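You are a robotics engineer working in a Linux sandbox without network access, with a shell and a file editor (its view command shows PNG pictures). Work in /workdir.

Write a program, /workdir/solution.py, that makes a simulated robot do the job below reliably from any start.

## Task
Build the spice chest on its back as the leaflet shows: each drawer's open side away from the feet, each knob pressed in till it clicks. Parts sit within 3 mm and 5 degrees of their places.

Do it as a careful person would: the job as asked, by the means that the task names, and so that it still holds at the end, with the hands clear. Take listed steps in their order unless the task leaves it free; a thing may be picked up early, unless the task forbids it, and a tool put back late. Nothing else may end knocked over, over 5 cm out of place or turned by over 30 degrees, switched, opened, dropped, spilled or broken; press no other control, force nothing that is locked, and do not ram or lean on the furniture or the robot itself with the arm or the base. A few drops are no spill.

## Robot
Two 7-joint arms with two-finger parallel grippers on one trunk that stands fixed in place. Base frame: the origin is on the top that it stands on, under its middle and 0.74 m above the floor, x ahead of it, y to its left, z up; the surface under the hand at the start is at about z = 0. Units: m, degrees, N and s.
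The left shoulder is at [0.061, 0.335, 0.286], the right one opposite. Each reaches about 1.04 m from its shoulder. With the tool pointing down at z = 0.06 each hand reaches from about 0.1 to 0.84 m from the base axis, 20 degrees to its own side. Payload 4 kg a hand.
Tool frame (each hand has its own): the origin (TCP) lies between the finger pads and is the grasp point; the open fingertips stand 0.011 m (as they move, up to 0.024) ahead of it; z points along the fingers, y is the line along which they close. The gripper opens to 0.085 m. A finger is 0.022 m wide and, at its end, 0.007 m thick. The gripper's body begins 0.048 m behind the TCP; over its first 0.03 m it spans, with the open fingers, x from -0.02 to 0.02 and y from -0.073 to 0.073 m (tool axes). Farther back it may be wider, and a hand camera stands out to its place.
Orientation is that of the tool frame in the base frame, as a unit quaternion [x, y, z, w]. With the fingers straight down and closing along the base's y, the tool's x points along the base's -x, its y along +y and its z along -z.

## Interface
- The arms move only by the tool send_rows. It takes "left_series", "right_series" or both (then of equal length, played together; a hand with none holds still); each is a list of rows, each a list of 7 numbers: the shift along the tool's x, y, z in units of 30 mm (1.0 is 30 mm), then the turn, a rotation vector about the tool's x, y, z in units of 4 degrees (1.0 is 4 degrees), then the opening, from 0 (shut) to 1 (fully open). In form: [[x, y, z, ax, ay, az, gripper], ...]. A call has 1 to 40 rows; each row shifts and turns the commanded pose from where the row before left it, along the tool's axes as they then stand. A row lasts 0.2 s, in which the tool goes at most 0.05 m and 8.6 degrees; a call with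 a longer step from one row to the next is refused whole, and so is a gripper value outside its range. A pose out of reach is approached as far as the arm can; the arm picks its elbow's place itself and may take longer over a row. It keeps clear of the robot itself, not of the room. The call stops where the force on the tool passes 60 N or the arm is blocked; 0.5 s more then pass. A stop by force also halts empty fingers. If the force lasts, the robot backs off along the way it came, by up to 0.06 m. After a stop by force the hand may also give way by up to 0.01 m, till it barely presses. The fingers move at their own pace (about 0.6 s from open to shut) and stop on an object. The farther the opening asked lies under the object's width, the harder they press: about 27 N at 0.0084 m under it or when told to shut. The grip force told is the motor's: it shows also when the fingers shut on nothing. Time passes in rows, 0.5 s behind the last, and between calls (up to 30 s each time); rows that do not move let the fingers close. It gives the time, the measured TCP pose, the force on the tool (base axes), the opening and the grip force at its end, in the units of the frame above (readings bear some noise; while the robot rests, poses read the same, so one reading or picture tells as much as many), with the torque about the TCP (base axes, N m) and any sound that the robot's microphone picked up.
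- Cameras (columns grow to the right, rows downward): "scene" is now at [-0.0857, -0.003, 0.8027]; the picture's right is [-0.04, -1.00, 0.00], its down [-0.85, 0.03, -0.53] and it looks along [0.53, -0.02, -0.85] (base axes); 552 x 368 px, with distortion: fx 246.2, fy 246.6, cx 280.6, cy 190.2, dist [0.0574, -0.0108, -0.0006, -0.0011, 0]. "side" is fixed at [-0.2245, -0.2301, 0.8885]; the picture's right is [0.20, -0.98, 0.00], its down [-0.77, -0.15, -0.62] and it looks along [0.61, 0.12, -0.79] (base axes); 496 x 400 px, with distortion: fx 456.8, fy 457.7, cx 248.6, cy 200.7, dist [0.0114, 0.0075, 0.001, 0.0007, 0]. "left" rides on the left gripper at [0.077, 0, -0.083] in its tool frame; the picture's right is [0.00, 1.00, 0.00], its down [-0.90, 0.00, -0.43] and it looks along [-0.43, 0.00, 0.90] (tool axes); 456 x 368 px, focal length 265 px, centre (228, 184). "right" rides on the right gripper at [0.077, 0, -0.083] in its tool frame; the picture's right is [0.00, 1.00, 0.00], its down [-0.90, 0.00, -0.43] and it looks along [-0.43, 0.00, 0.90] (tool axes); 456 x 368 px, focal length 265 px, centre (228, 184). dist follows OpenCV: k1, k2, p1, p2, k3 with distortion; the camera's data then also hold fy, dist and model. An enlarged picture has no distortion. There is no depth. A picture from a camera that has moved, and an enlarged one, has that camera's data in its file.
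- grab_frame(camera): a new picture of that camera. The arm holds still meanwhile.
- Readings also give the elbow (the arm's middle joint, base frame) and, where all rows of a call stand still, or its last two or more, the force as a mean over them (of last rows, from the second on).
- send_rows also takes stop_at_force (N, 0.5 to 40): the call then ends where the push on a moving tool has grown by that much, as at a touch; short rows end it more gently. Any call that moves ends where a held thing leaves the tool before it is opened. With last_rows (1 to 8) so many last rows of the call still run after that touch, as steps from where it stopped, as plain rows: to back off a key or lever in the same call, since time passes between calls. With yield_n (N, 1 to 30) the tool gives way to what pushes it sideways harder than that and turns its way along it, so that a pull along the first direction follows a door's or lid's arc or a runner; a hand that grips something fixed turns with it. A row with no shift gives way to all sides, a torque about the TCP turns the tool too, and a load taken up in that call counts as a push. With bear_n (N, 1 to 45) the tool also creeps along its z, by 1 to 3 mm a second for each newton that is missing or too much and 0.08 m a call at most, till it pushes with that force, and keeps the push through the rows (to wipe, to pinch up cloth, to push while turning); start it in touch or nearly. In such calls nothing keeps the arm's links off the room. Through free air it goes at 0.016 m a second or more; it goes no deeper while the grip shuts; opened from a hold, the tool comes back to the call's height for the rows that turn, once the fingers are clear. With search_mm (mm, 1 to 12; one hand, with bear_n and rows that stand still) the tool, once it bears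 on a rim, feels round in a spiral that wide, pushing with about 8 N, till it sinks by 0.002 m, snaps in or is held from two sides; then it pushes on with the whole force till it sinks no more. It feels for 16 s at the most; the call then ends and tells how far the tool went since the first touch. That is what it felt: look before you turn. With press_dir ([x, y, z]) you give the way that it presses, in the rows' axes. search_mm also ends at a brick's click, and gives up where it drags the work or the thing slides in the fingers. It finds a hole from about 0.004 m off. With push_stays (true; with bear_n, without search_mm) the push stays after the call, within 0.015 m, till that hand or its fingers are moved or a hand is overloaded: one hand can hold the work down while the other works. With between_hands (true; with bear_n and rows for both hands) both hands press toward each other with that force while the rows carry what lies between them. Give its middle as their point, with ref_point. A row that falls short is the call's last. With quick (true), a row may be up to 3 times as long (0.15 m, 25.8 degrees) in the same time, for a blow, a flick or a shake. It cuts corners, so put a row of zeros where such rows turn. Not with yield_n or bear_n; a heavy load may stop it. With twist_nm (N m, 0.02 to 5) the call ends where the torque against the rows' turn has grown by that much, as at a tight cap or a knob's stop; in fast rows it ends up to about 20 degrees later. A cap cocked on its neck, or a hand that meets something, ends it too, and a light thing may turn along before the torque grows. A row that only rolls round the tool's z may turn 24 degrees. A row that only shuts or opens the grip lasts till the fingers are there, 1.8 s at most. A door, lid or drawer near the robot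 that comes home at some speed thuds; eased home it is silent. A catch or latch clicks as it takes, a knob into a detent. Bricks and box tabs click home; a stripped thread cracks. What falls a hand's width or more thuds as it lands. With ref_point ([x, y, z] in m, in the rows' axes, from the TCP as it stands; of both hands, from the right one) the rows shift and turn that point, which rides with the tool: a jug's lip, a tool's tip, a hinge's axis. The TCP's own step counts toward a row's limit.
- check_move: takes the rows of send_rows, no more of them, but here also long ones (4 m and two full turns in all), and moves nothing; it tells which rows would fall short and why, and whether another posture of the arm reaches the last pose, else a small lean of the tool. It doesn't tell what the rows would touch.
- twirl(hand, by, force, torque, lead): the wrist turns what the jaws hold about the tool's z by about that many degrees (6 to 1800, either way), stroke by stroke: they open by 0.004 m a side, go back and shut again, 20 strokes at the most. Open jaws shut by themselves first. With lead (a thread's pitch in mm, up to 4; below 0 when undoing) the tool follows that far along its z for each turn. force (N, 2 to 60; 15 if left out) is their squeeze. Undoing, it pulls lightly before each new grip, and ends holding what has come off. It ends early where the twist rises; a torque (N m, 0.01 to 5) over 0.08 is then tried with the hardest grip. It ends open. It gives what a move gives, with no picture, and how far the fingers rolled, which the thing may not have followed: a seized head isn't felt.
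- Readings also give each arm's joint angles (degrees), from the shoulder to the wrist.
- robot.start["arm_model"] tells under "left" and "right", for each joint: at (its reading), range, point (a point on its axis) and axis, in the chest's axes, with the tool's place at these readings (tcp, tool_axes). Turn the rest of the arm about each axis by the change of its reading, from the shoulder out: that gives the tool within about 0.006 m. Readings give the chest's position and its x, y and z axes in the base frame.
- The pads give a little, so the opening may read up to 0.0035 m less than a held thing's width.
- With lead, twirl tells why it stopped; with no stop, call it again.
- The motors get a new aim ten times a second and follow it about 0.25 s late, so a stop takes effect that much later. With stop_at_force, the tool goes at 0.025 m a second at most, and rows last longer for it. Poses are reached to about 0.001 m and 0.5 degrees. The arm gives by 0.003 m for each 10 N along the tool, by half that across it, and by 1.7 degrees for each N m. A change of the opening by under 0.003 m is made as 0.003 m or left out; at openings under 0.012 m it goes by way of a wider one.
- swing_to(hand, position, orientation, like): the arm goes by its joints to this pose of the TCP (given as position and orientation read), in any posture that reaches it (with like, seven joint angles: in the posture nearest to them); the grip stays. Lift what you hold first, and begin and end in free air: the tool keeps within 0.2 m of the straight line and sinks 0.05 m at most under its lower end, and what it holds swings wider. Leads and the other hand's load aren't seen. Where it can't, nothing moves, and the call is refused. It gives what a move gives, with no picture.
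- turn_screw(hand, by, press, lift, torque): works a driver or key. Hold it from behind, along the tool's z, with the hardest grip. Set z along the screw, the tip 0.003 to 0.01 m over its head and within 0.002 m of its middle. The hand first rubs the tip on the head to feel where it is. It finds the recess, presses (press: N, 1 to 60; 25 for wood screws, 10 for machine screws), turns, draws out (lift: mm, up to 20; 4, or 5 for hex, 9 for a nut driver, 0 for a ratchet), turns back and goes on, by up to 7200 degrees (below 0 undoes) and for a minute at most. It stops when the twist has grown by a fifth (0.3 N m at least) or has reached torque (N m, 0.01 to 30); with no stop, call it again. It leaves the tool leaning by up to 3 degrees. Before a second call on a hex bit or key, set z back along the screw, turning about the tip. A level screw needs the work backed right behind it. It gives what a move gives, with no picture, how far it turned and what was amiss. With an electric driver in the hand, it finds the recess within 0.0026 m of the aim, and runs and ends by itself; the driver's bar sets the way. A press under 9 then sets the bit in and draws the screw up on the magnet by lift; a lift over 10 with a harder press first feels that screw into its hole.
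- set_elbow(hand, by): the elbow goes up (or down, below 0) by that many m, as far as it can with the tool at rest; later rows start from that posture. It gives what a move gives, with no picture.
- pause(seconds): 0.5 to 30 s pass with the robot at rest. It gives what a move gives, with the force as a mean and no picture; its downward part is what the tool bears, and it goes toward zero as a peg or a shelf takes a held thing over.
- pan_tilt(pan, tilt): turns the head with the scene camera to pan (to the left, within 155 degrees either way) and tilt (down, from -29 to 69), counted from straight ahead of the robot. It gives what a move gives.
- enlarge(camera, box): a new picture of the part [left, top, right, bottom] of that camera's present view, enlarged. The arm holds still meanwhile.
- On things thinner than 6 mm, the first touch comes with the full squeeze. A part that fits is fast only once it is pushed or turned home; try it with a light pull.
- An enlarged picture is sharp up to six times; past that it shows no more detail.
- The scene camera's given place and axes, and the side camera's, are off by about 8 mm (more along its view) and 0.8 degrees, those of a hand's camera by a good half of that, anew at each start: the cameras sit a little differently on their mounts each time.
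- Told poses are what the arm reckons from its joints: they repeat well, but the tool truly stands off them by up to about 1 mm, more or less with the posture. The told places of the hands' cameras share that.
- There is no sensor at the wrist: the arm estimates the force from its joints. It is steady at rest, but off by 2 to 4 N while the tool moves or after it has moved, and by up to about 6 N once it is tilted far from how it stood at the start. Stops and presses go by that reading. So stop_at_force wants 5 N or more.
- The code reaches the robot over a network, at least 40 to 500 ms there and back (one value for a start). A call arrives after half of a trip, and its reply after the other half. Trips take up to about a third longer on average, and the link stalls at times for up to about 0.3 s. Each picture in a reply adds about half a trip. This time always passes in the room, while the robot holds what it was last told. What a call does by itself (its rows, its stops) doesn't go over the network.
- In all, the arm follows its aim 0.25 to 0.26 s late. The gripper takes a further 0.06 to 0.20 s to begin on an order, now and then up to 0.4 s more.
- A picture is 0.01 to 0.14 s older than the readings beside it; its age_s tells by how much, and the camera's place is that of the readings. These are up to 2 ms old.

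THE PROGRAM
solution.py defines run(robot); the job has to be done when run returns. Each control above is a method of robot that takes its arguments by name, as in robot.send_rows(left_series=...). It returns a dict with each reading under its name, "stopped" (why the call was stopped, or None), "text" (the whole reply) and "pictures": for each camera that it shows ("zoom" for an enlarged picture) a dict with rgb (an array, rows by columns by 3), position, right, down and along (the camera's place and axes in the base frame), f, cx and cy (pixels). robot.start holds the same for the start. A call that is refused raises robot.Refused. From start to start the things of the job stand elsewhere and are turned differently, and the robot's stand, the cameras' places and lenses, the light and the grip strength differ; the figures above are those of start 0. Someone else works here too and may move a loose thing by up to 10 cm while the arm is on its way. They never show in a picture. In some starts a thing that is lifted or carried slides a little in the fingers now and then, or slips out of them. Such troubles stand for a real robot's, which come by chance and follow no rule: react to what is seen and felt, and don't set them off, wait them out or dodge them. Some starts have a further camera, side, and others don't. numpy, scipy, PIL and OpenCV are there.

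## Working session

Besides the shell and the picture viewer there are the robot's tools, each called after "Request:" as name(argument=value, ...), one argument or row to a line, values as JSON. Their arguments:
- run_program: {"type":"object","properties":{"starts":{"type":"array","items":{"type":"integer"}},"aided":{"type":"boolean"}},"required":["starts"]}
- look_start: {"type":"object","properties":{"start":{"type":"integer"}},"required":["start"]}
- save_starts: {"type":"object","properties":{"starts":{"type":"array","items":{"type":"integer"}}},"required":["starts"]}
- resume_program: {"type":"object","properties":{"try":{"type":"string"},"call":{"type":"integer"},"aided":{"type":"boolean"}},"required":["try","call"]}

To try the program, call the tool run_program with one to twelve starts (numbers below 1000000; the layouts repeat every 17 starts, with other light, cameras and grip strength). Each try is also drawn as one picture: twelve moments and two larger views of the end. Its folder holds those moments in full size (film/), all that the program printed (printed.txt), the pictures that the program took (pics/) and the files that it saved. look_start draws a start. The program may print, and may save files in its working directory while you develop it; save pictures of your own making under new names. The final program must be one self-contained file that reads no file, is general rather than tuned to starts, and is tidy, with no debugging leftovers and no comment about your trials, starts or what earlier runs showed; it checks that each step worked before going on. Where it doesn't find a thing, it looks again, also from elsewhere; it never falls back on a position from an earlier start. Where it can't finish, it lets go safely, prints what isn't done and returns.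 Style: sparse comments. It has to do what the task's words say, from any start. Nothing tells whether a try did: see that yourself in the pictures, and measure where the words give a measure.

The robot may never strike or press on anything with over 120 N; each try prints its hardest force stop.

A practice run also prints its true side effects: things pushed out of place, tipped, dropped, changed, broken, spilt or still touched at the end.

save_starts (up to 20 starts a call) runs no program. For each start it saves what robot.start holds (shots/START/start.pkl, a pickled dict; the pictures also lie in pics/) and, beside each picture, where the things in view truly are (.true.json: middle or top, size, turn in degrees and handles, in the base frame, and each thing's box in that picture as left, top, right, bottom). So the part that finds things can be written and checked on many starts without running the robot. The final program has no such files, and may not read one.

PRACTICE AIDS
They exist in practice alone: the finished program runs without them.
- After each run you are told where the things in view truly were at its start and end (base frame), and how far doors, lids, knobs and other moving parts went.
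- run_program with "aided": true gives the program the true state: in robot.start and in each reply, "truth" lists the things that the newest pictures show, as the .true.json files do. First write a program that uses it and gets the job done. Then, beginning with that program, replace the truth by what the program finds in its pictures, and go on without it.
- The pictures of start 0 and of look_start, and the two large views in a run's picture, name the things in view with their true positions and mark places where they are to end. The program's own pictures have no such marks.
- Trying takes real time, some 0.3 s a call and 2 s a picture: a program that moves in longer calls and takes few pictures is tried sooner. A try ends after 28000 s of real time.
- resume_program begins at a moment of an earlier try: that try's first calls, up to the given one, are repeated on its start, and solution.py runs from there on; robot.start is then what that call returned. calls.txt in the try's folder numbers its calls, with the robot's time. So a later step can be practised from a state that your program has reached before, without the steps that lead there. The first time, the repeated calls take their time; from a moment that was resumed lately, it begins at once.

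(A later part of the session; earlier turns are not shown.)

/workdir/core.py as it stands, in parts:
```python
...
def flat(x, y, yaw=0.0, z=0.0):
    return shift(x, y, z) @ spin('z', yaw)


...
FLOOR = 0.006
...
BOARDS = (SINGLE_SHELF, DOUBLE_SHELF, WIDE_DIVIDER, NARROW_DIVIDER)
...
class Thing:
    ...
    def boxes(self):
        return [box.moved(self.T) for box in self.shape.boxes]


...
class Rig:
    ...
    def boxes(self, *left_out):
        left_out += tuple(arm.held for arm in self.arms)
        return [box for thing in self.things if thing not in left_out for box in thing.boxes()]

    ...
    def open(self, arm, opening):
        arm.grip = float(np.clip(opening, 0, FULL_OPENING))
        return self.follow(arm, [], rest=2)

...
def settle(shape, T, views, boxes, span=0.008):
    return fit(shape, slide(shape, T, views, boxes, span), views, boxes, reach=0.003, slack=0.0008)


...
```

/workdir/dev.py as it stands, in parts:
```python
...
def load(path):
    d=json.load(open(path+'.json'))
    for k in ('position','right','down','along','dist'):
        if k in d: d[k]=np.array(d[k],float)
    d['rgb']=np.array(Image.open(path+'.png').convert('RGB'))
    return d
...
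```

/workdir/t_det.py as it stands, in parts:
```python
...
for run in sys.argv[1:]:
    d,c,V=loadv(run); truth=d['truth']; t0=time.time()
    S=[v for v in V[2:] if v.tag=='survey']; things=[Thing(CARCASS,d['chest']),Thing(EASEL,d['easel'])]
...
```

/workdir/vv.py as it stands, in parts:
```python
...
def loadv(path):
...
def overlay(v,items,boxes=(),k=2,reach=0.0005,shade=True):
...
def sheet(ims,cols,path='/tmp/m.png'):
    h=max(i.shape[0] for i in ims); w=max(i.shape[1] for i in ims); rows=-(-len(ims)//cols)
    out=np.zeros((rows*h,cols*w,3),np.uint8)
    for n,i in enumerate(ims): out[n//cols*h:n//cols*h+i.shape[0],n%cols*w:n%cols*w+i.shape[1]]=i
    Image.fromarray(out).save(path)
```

```bash
cd /workdir && cat >> vv.py <<'E'
import json,os
def truth_of(start):
    out={}
    for f in glob.glob(f'/workdir/shots/{start%17}/pics/*.true.json'):
        for t in json.load(open(f))['things']: out[(t['name'],tuple(t['centre']))]=t
    return list(out.values())
E
sed -i "s/truth=d\['truth'\]/truth=d.get('truth') or truth_of(int(run.split('start')[1]))/" t_det.py; cat > /tmp/e.py <<'E'
import sys; sys.path.insert(0,'/workdir')
from vv import *
ims=[]
for run in ('runs/007_start0','runs/008_start14'):
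    d,c,V=loadv(run); tr=d['truth']
    for v in [v for v in V if v.tag=='rack']:
        th=[Thing(sh,flat(*t['centre'][:2],t['yaw'],FLOOR)) for sh in BOARDS for t in tr if t['name']==sh.name]
        qs=[]
        for t in th:
            B=[b for o in th if o is not t for b in o.boxes()]
            t.T,q=settle(t.shape,t.T,[v],B,.004); qs.append(round(q,2))
        print(qs)
        ims.append(overlay(v,[(t.shape,t.T) for t in th],k=3,reach=.001)[150:850,150:1250])
sheet(ims,2)
E
python3 /tmp/e.py
```

```text
[np.float64(0.5), np.float64(0.54), np.float64(0.95), np.float64(0.65)]
[np.float64(0.64), np.float64(0.75), np.float64(0.81), np.float64(0.79)]
[np.float64(0.6), np.float64(0.6), np.float64(0.93), np.float64(0.56)]
[np.float64(0.65), np.float64(0.66), np.float64(0.82), np.float64(0.84)]
```

View /tmp/m.png

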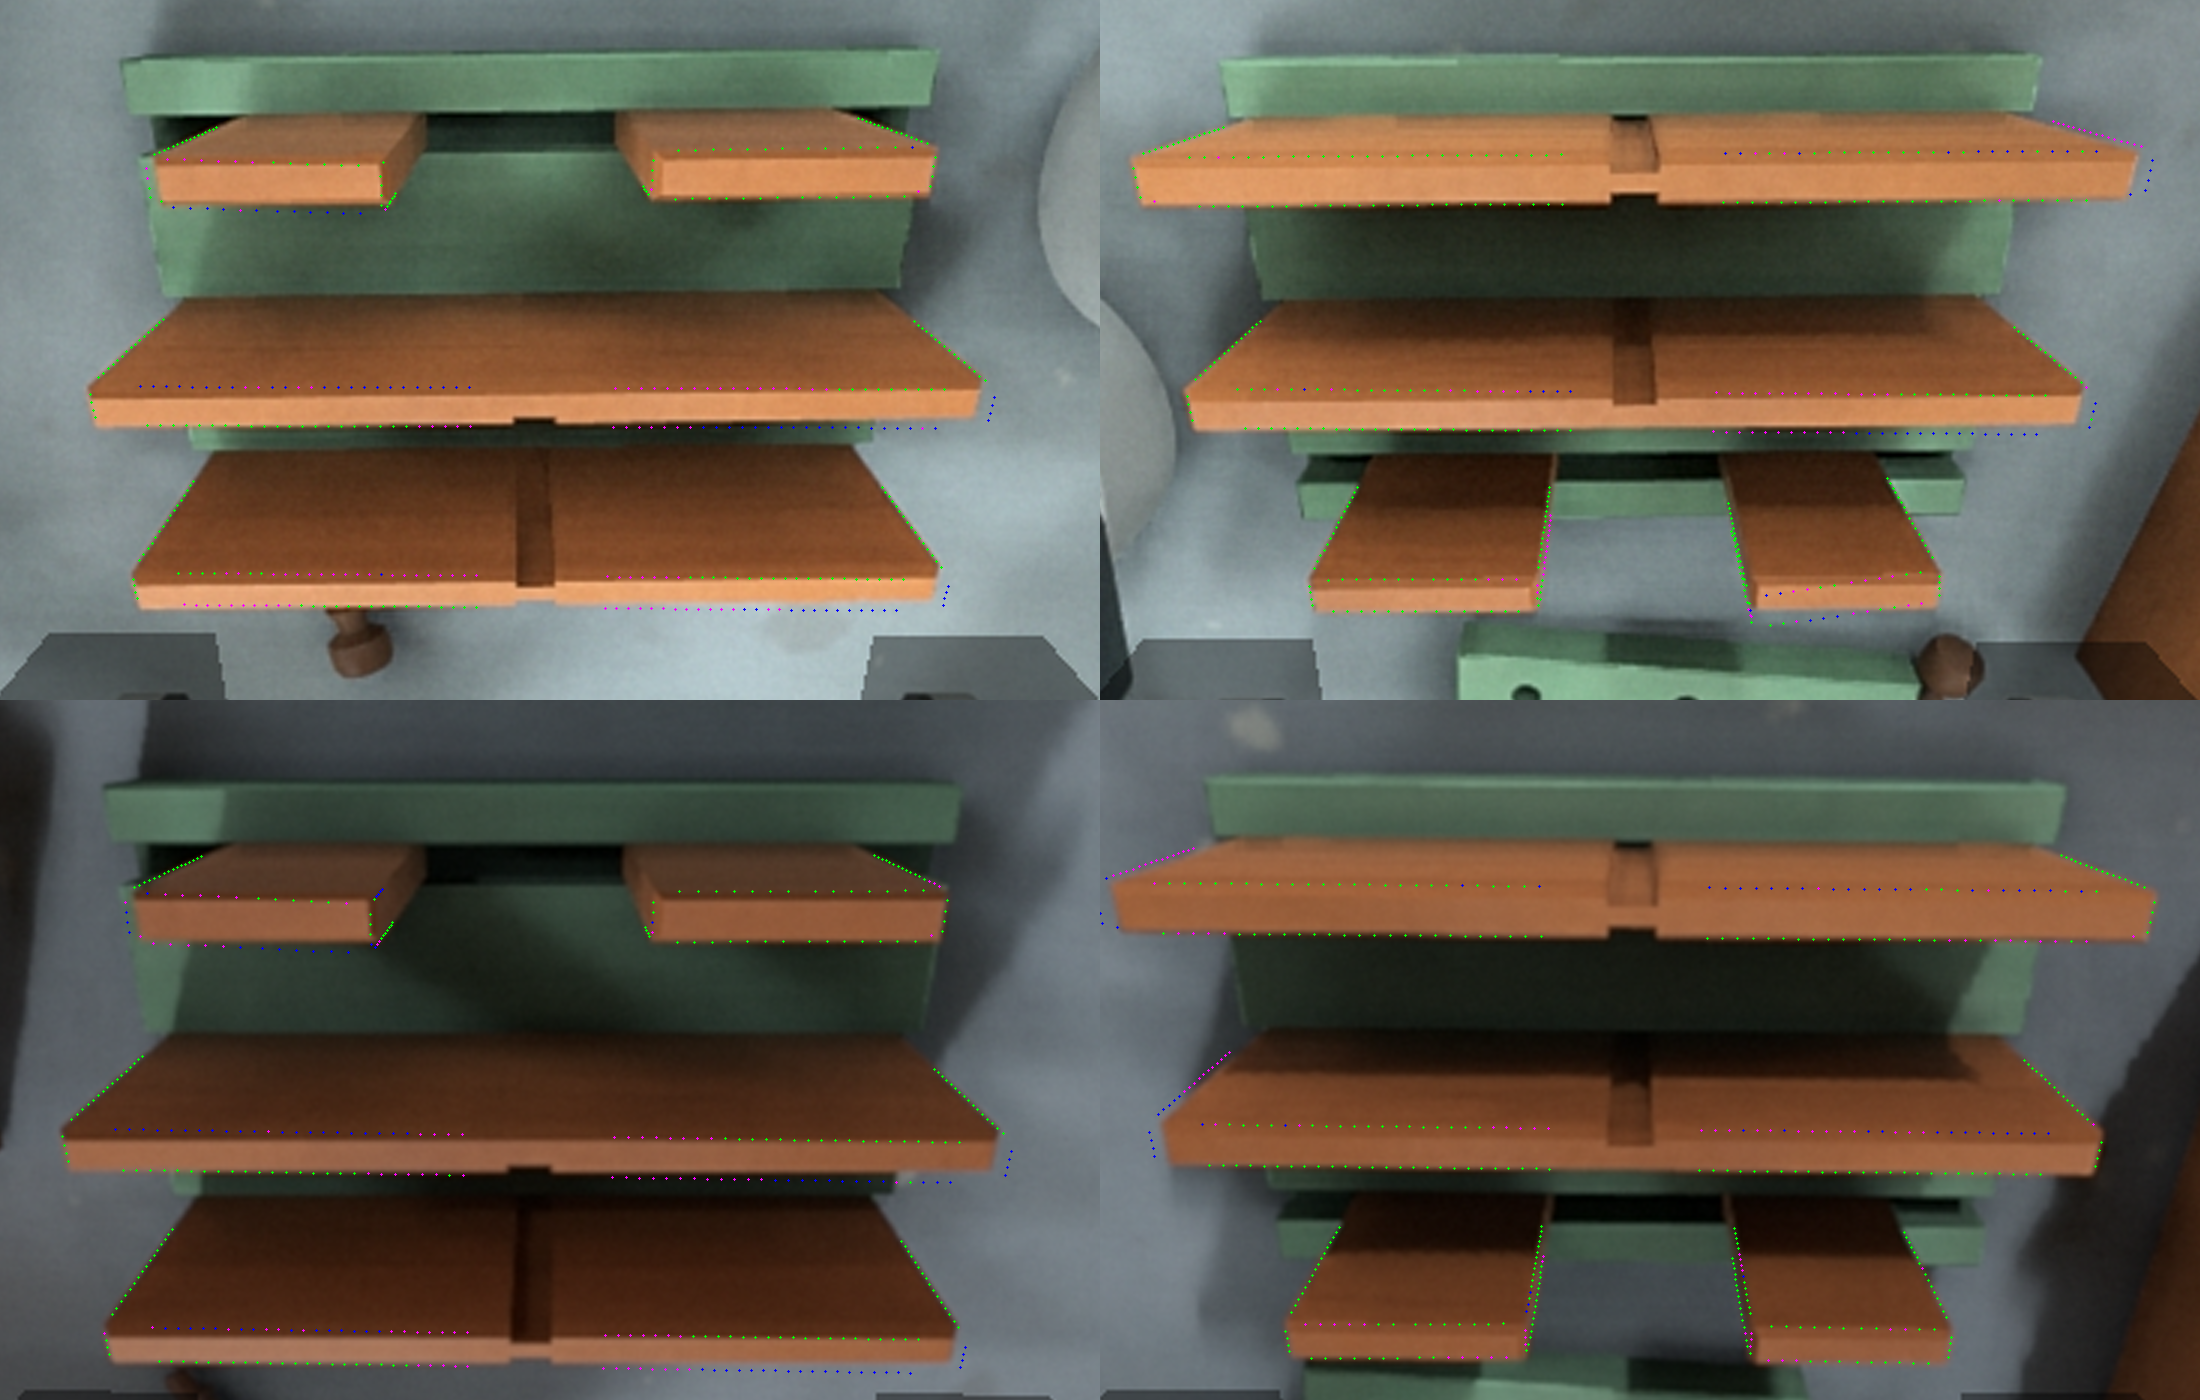

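```bash
cd /workdir && ls -la . src runs && wc -l src/*.py && cat src/a_geom.py src/b_shapes.py
```

```text
.:
total 236
drwxr-xr-x  7 agent agent  4096 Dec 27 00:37 .
drwxr-xr-x 22 root  root   4096 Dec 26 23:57 ..
-rwxr-xr-x  1 agent agent    86 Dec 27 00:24 build.sh
-rw-r--r--  1 agent agent 55401 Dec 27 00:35 core.py
-rw-r--r--  1 agent agent  1156 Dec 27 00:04 dev.py
-rw-r--r--  1 agent agent  4452 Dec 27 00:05 ef.py
-rw-r--r--  1 agent agent  1811 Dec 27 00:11 kin.py
-rw-r--r--  1 agent agent  1316 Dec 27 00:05 m2.py
-rw-r--r--  1 agent agent  2344 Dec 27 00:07 m3.py
-rw-r--r--  1 agent agent  1254 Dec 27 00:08 m4.py
-rw-r--r--  1 agent agent  1437 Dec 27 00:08 m5.py
-rw-r--r--  1 agent agent  1551 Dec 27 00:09 m6.py
-rw-r--r--  1 agent agent  2122 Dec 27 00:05 m_carc.py
-rw-r--r--  1 agent agent  1227 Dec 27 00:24 mock.py
-rw-r--r--  1 agent agent   634 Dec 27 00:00 mont.py
drwxr-xr-x  2 agent agent  4096 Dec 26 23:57 pics
-rw-r--r--  1 agent agent  1796 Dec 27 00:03 probe_lib.py
-rw-r--r--  1 agent agent   892 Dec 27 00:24 rec.py
drwxr-xr-x 17 agent agent  4096 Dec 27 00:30 runs
drwxr-xr-x 19 agent agent  4096 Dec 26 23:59 shots
-rw-r--r--  1 agent agent 58488 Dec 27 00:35 solution.py
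drwxr-xr-x  2 agent agent  4096 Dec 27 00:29 src
drwxr-xr-x  3 agent agent  4096 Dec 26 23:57 start0
-rw-r--r--  1 agent agent   440 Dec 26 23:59 summ.py
-rw-r--r--  1 agent agent   589 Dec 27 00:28 t_cal.py
-rw-r--r--  1 agent agent  2458 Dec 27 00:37 t_det.py
-rw-r--r--  1 agent agent   409 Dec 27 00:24 t_mock.py
-rw-r--r--  1 agent agent   636 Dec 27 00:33 t_prep.py
-rw-r--r--  1 agent agent  1127 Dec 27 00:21 t_scene.py
-rw-r--r--  1 agent agent  2195 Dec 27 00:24 tail_collect.py
-rw-r--r--  1 agent agent  1755 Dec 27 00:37 vv.py

runs:
total 68
drwxr-xr-x 17 agent agent 4096 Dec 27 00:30 .
drwxr-xr-x  7 agent agent 4096 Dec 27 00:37 ..
drwxr-xr-x  4 agent agent 4096 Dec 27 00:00 002_start7
drwxr-xr-x  4 agent agent 4096 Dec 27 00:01 003_start7
drwxr-xr-x  4 agent agent 4096 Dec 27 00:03 004_start7
drwxr-xr-x  4 agent agent 4096 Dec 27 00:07 005_start7
drwxr-xr-x  4 agent agent 4096 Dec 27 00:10 006_start7
drwxr-xr-x  4 agent agent 4096 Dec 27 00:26 007_start0
drwxr-xr-x  4 agent agent 4096 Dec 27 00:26 007_start2
drwxr-xr-x  4 agent agent 4096 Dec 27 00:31 008_start1
drwxr-xr-x  4 agent agent 4096 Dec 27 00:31 008_start11
drwxr-xr-x  4 agent agent 4096 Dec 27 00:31 008_start12
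drwxr-xr-x  4 agent agent 4096 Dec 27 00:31 008_start14
drwxr-xr-x  4 agent agent 4096 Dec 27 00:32 008_start3
drwxr-xr-x  4 agent agent 4096 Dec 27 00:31 008_start4
drwxr-xr-x  4 agent agent 4096 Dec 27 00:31 008_start6
drwxr-xr-x  4 agent agent 4096 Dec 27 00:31 008_start8

src:
total 76
drwxr-xr-x 2 agent agent  4096 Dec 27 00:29 .
drwxr-xr-x 7 agent agent  4096 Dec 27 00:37 ..
-rw-r--r-- 1 agent agent  2761 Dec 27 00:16 a_geom.py
-rw-r--r-- 1 agent agent  8506 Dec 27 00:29 b_shapes.py
-rw-r--r-- 1 agent agent  7990 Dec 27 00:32 c_arm.py
-rw-r--r-- 1 agent agent 13978 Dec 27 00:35 d_vision.py
-rw-r--r-- 1 agent agent  9661 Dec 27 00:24 e_rig.py
-rw-r--r-- 1 agent agent  8695 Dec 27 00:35 f_find.py
-rw-r--r-- 1 agent agent  3810 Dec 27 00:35 g_survey.py
  109 src/a_geom.py
  174 src/b_shapes.py
  141 src/c_arm.py
  258 src/d_vision.py
  191 src/e_rig.py
  169 src/f_find.py
   78 src/g_survey.py
 1120 total
"""Builds the spice chest: shelves, dividers, drawers and knobs, in the leaflet's order."""
import itertools

import cv2
import numpy as np
from scipy.spatial.transform import Rotation

norm = np.linalg.norm


class Trouble(Exception):
    """A step did not work out."""


# ---------------------------------------------------------------- poses

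def rigid(R=np.eye(3), t=(0, 0, 0)):
    T = np.eye(4)
    T[:3, :3], T[:3, 3] = R, t
    return T


def shift(x=0.0, y=0.0, z=0.0):
    return rigid(t=(x, y, z))


def twist(v):
    return rigid(cv2.Rodrigues(np.array(v[3:], float))[0], v[:3])


def untwist(T):
    return np.r_[T[:3, 3], Rotation.from_matrix(T[:3, :3]).as_rotvec()]


def spin(axis, degrees):
    return twist(np.eye(6)[3 + 'xyz'.index(axis)] * np.radians(degrees))


def flat(x, y, yaw=0.0, z=0.0):
    return shift(x, y, z) @ spin('z', yaw)


def inv(T):
    return rigid(T[:3, :3].T, -T[:3, :3].T @ T[:3, 3])


def apply(T, X):
    return np.asarray(X, float) @ T[:3, :3].T + T[:3, 3]


def unit(v):
    return v / np.maximum(norm(v, axis=-1, keepdims=True), 1e-12)


def heading(v):
    return float(np.degrees(np.arctan2(v[1], v[0])))


def gap(A, B):
    v = untwist(inv(A) @ B)
    return norm(v[:3]), np.degrees(norm(v[3:]))


def blend(A, B, share):
    return A @ twist(untwist(inv(A) @ B) * share)


def line(A, B, step=0.015, turn=5.0):
    distance, angle = gap(A, B)
    n = int(np.ceil(max(distance / step, angle / turn, 1)))
    return [blend(A, B, (i + 1) / n) for i in range(n)]


def raised(T, height):
    return shift(z=height) @ T


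def facing(yaw, pitch=0.0, roll=0.0):
    """Fingers down; a positive pitch swings them forward and the hand camera low."""
    return spin('z', yaw) @ spin('x', roll) @ spin('y', 180 - pitch)


class Box:
    def __init__(self, T, half):
        self.T, self.half = T, np.array(half, float)

    @staticmethod
    def between(low, high):
        low, high = np.array(low, float), np.array(high, float)
        return Box(shift(*(low + high) / 2), abs(high - low) / 2)

    def moved(self, T):
        return Box(T @ self.T, self.half)

    def corners(self, grow=0.0):
        return apply(self.T, np.array(list(itertools.product((-1, 1), repeat=3))) * (self.half + grow))

    def distance(self, X):
        d = abs(apply(inv(self.T), X)) - self.half
        return norm(np.maximum(d, 0), axis=-1) + np.minimum(d.max(-1), 0)

    def hides(self, eye, X, grow=-0.0003):
        eye = apply(inv(self.T), eye)
        d = apply(inv(self.T), X) - eye
        d[abs(d) < 1e-9] = 1e-9
        a, b = (-self.half - grow - eye) / d, (self.half + grow - eye) / d
        enter, leave = np.minimum(a, b).max(-1), np.maximum(a, b).min(-1)
        return (enter < leave) & (enter < 1) & (leave > 0)


# ---------------------------------------------------------------- the kit
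# A part's frame: origin under its middle, x along it, y toward its open or grooved side.

DEPTH = 0.080
FLOOR = 0.006
RIM = FLOOR + DEPTH
HOLE_RADIUS = 0.0041
LEAN = spin('y', -60)


def chain(*points):
    return list(zip(points[:-1], points[1:]))


def mirrored(segments):
    return segments + [tuple((-x, y, z) for x, y, z in ends) for ends in segments]


def rectangle(a, b, z):
    return chain((-a, -b, z), (a, -b, z), (a, b, z), (-a, b, z), (-a, -b, z))


def posts(a, b, low, high):
    return [((x, y, low), (x, y, high)) for x in (-a, a) for y in (-b, b)]


class Shape:
    """Solid boxes for collisions and sight lines, and sampled edges for fitting to pictures."""

    def __init__(self, name, colour, boxes, segments, step=0.003, holes=()):
        self.name, self.colour, self.boxes, self.holes = name, colour, boxes, holes
        corners = np.concatenate([box.corners() for box in boxes])
        self.bounds = Box.between(corners.min(0), corners.max(0))
        self.half = self.bounds.half
        points, tangents = [], []
        for a, b in np.array(segments, float):
            n = max(4, int(norm(b - a) / step))
            points.append(a + np.linspace(0.1, 0.9, n)[:, None] * (b - a))
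            tangents.append(np.tile(unit(b - a), (n, 1)))
        angle = np.linspace(0, 2 * np.pi, 20, endpoint=False)
        ring = np.stack([np.cos(angle), np.sin(angle), 0 * angle], 1)
        for x in holes:
            points.append(ring * HOLE_RADIUS + (x, 0, DEPTH))
            tangents.append(np.cross((0, 0, 1), ring))
        self.points, self.tangents = np.concatenate(points), np.concatenate(tangents)

    def edges(self, eye):
        seen = ~np.any([box.hides(eye, self.points, -0.0012) for box in self.boxes], axis=0)
        return self.points[seen], self.tangents[seen]

    def skin(self, step=0.025):
        axes = [np.linspace(-h, h, int(2 * h / step) + 2) for h in self.half]
        grid = np.array(list(itertools.product(*axes)))
        return apply(self.bounds.T, grid[(abs(grid) > self.half - 1e-9).any(1)])


class Turned(Shape):
    """The knob: origin in the middle of the head, z from the peg to the head."""
    PROFILE = np.array([(-25, 0), (-25, 2.6), (-23.5, 3.85), (-16, 3.85), (-16, 7), (-14.5, 7), (-11.8, 5),
                        (-7.5, 5), (-5, 9.3), (-3, 10), (3, 10), (5.7, 8.4), (7, 4), (7, 0)]) / 1000

    def __init__(self):
        self.name, self.colour, self.holes = 'knob', 'brown', ()
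        self.boxes = [Box.between((-0.009, -0.009, -0.006), (0.009, 0.009, 0.007)),
                      Box.between((-0.005, -0.005, -0.025), (0.005, 0.005, -0.006))]
        self.bounds = Box.between((-0.01, -0.01, -0.025), (0.01, 0.01, 0.007))
        self.half = self.bounds.half

    def inside(self, X):
        height, radius = self.PROFILE.T
        return np.hypot(X[..., 0], X[..., 1]) < np.interp(X[..., 2], height + 1e-7 * np.arange(len(height)), radius)

    def edges(self, eye):
        points, tangents = [], []
        for (z0, r0), (z1, r1) in chain(*self.PROFILE):
            if r1 > 0:
                angle = np.linspace(0, 2 * np.pi, int(r1 * 9000), endpoint=False)
                ring = np.stack([np.cos(angle), np.sin(angle), 0 * angle], 1)
                points.append(ring * r1 + (0, 0, z1))
                tangents.append(np.cross((0, 0, 1), ring))
            cosine = (r0 + (r0 - r1) / max(z1 - z0, 1e-9) * (z0 - eye[2])) / max(np.hypot(*eye[:2]), 1e-6)
            if z1 > z0 and abs(cosine) < 1:
                for angle in np.arctan2(eye[1], eye[0]) + np.arccos(cosine) * np.array([-1, 1]):
                    a, b = (np.array([r * np.cos(angle), r * np.sin(angle), z]) for z, r in ((z0, r0), (z1, r1)))
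                    n = max(2, int(norm(b - a) / 0.0007))
                    points.append(a + np.linspace(0.2, 0.8, n)[:, None] * (b - a))
                    tangents.append(np.tile(unit(b - a), (n, 1)))
        points, tangents = np.concatenate(points), np.concatenate(tangents)
        rays = unit(points - eye)
        across = unit(np.cross(rays, tangents))
        along = rays[:, None] * np.linspace(-0.025, 0.025, 81)[:, None]
        free = [~self.inside((points + side * 0.0001 * across)[:, None] + along).any(1) for side in (-1, 1)]
        outline = free[0] != free[1]
        return points[outline], tangents[outline]


def board(name, length, notches=()):
    a, b, top = length / 2, 0.004, DEPTH - 0.0015
    spans = [(0.006, a - 0.002)] if notches else [(0, a - 0.002)]
    segments = [((x0, y, top), (x1, y, top)) for x0, x1 in spans for y in (-b, b)]
    segments += [((a, -0.003, top), (a, 0.003, top))] + [((a, y, 0.03), (a, y, top)) for y in (-b, b)]
    shape = Shape(name, 'red', [Box.between((-a, -b, 0), (a, b, DEPTH))], mirrored(segments))
    shape.notches = notches
    return shape


def drawer(name, length, height, holes):
    a, b, top = length / 2, height / 2, DEPTH - 0.001
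    return Shape(name, 'pale', [Box.between((-a, -b, 0), (a, b, DEPTH))],
                 rectangle(a, b, top) + rectangle(a, b, DEPTH - 0.012) + posts(a, b, 0.008, top), holes=holes)


def slab(name, a, b, height):
    return Shape(name, 'green', [Box.between((-a, -b, 0), (a, b, height))], rectangle(a, b, height - 0.0005))


def carcass():
    a, outer, low, high, crown, plinth = 0.0828, 0.0949, -0.0693, 0.0784, 0.094, 0.0895
    walls = [((a, -0.0814, 0), (outer, 0.09, RIM)), ((-outer, -0.0814, 0), (-a, 0.09, RIM)),
             ((-outer, -0.0814, 0), (outer, low, RIM)), ((-outer, high, 0), (outer, 0.09, RIM)),
             ((-outer, -0.0814, 0), (outer, 0.09, FLOOR)), ((-0.102, 0.092, 0), (0.102, 0.1014, crown)),
             ((-0.099, -0.0894, 0), (0.099, -0.0814, plinth)), ((0.063, -0.1014, 0), (0.097, -0.0894, plinth)),
             ((-0.097, -0.1014, 0), (-0.063, -0.0894, plinth))]
    segments = chain((0, low, RIM), (a, low, RIM), (a, -0.019, RIM))
    segments += chain((a, 0.044, RIM), (a, high, RIM), (0.005, high, RIM))
    segments += chain((0, -0.0894, plinth), (0.058, -0.0894, plinth), (0.065, -0.1014, plinth),
                      (0.096, -0.1014, plinth), (0.0991, -0.0894, plinth))
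    segments += [((a, -0.008, RIM), (a, 0.033, RIM)), ((0, -0.0894, 0), (0.058, -0.0894, 0))]
    segments += [((outer, -0.08, z), (outer, 0.088, z)) for z in (0, RIM)]
    segments += [((0, 0.1014, z), (0.104, 0.1014, z)) for z in (0, crown)]
    return Shape('carcass', 'red', [Box.between(*wall) for wall in walls], mirrored(segments), step=0.004)


def easel():
    """The leaflet on its stand: origin in the middle of its lower edge, leaning back toward +x."""
    length, a = 0.302, 0.212
    sheet = Box.between((0, -a, -0.004), (length, a, 0)).moved(LEAN)
    outline = chain(*apply(LEAN, [(0, -a, 0), (0, a, 0), (length, a, 0), (length, -a, 0), (0, -a, 0)]))
    return Shape('leaflet', None, [sheet, Box.between((0, -a, 0), (0.16, a, 0.004))], outline, step=0.012)


CARCASS, EASEL, KNOB = carcass(), easel(), Turned()
RACK, BLOCK = slab('rack', 0.0915, 0.057, 0.02), slab('knob block', 0.07, 0.033, 0.02)
SINGLE_SHELF = board('single groove shelf', 0.173, (1,))
DOUBLE_SHELF = board('double groove shelf', 0.173, (-1, 1))
WIDE_DIVIDER, NARROW_DIVIDER = board('wide divider', 0.048), board('narrow divider', 0.040)
LONG_DRAWER = drawer('long drawer', 0.1646, 0.051, (-0.0433, 0.0433))
DEEP_DRAWER = drawer('deep drawer', 0.078, 0.043, (0,))
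SHALLOW_DRAWER = drawer('shallow drawer', 0.078, 0.035, (0,))
BOARDS = (SINGLE_SHELF, DOUBLE_SHELF, WIDE_DIVIDER, NARROW_DIVIDER)
DRAWERS = (LONG_DRAWER, DEEP_DRAWER, SHALLOW_DRAWER)

# The leaflet's steps: each part and its place in the carcass, whose feet lie toward -y.
STEPS = [(SINGLE_SHELF, flat(0, -0.0134, 0, FLOOR)), (DOUBLE_SHELF, flat(0, 0.0385, 0, FLOOR)),
         (WIDE_DIVIDER, flat(0, 0.0126, 90, FLOOR)), (NARROW_DIVIDER, flat(0, 0.0607, 90, FLOOR)),
         (LONG_DRAWER, flat(0, -0.0434, 0, FLOOR)),
         (DEEP_DRAWER, flat(-0.0434, 0.0126, 0, FLOOR)), (DEEP_DRAWER, flat(0.0434, 0.0126, 0, FLOOR)),
         (SHALLOW_DRAWER, flat(-0.0434, 0.0605, 0, FLOOR)), (SHALLOW_DRAWER, flat(0.0434, 0.0605, 0, FLOOR))]


class Thing:
    def __init__(self, shape, T):
        self.shape, self.T = shape, T
        self.seat = None
        self.known = False

    @property
    def middle(self):
        return (self.T @ self.shape.bounds.T)[:3, 3]

    def boxes(self):
        return [box.moved(self.T) for box in self.shape.boxes]
```

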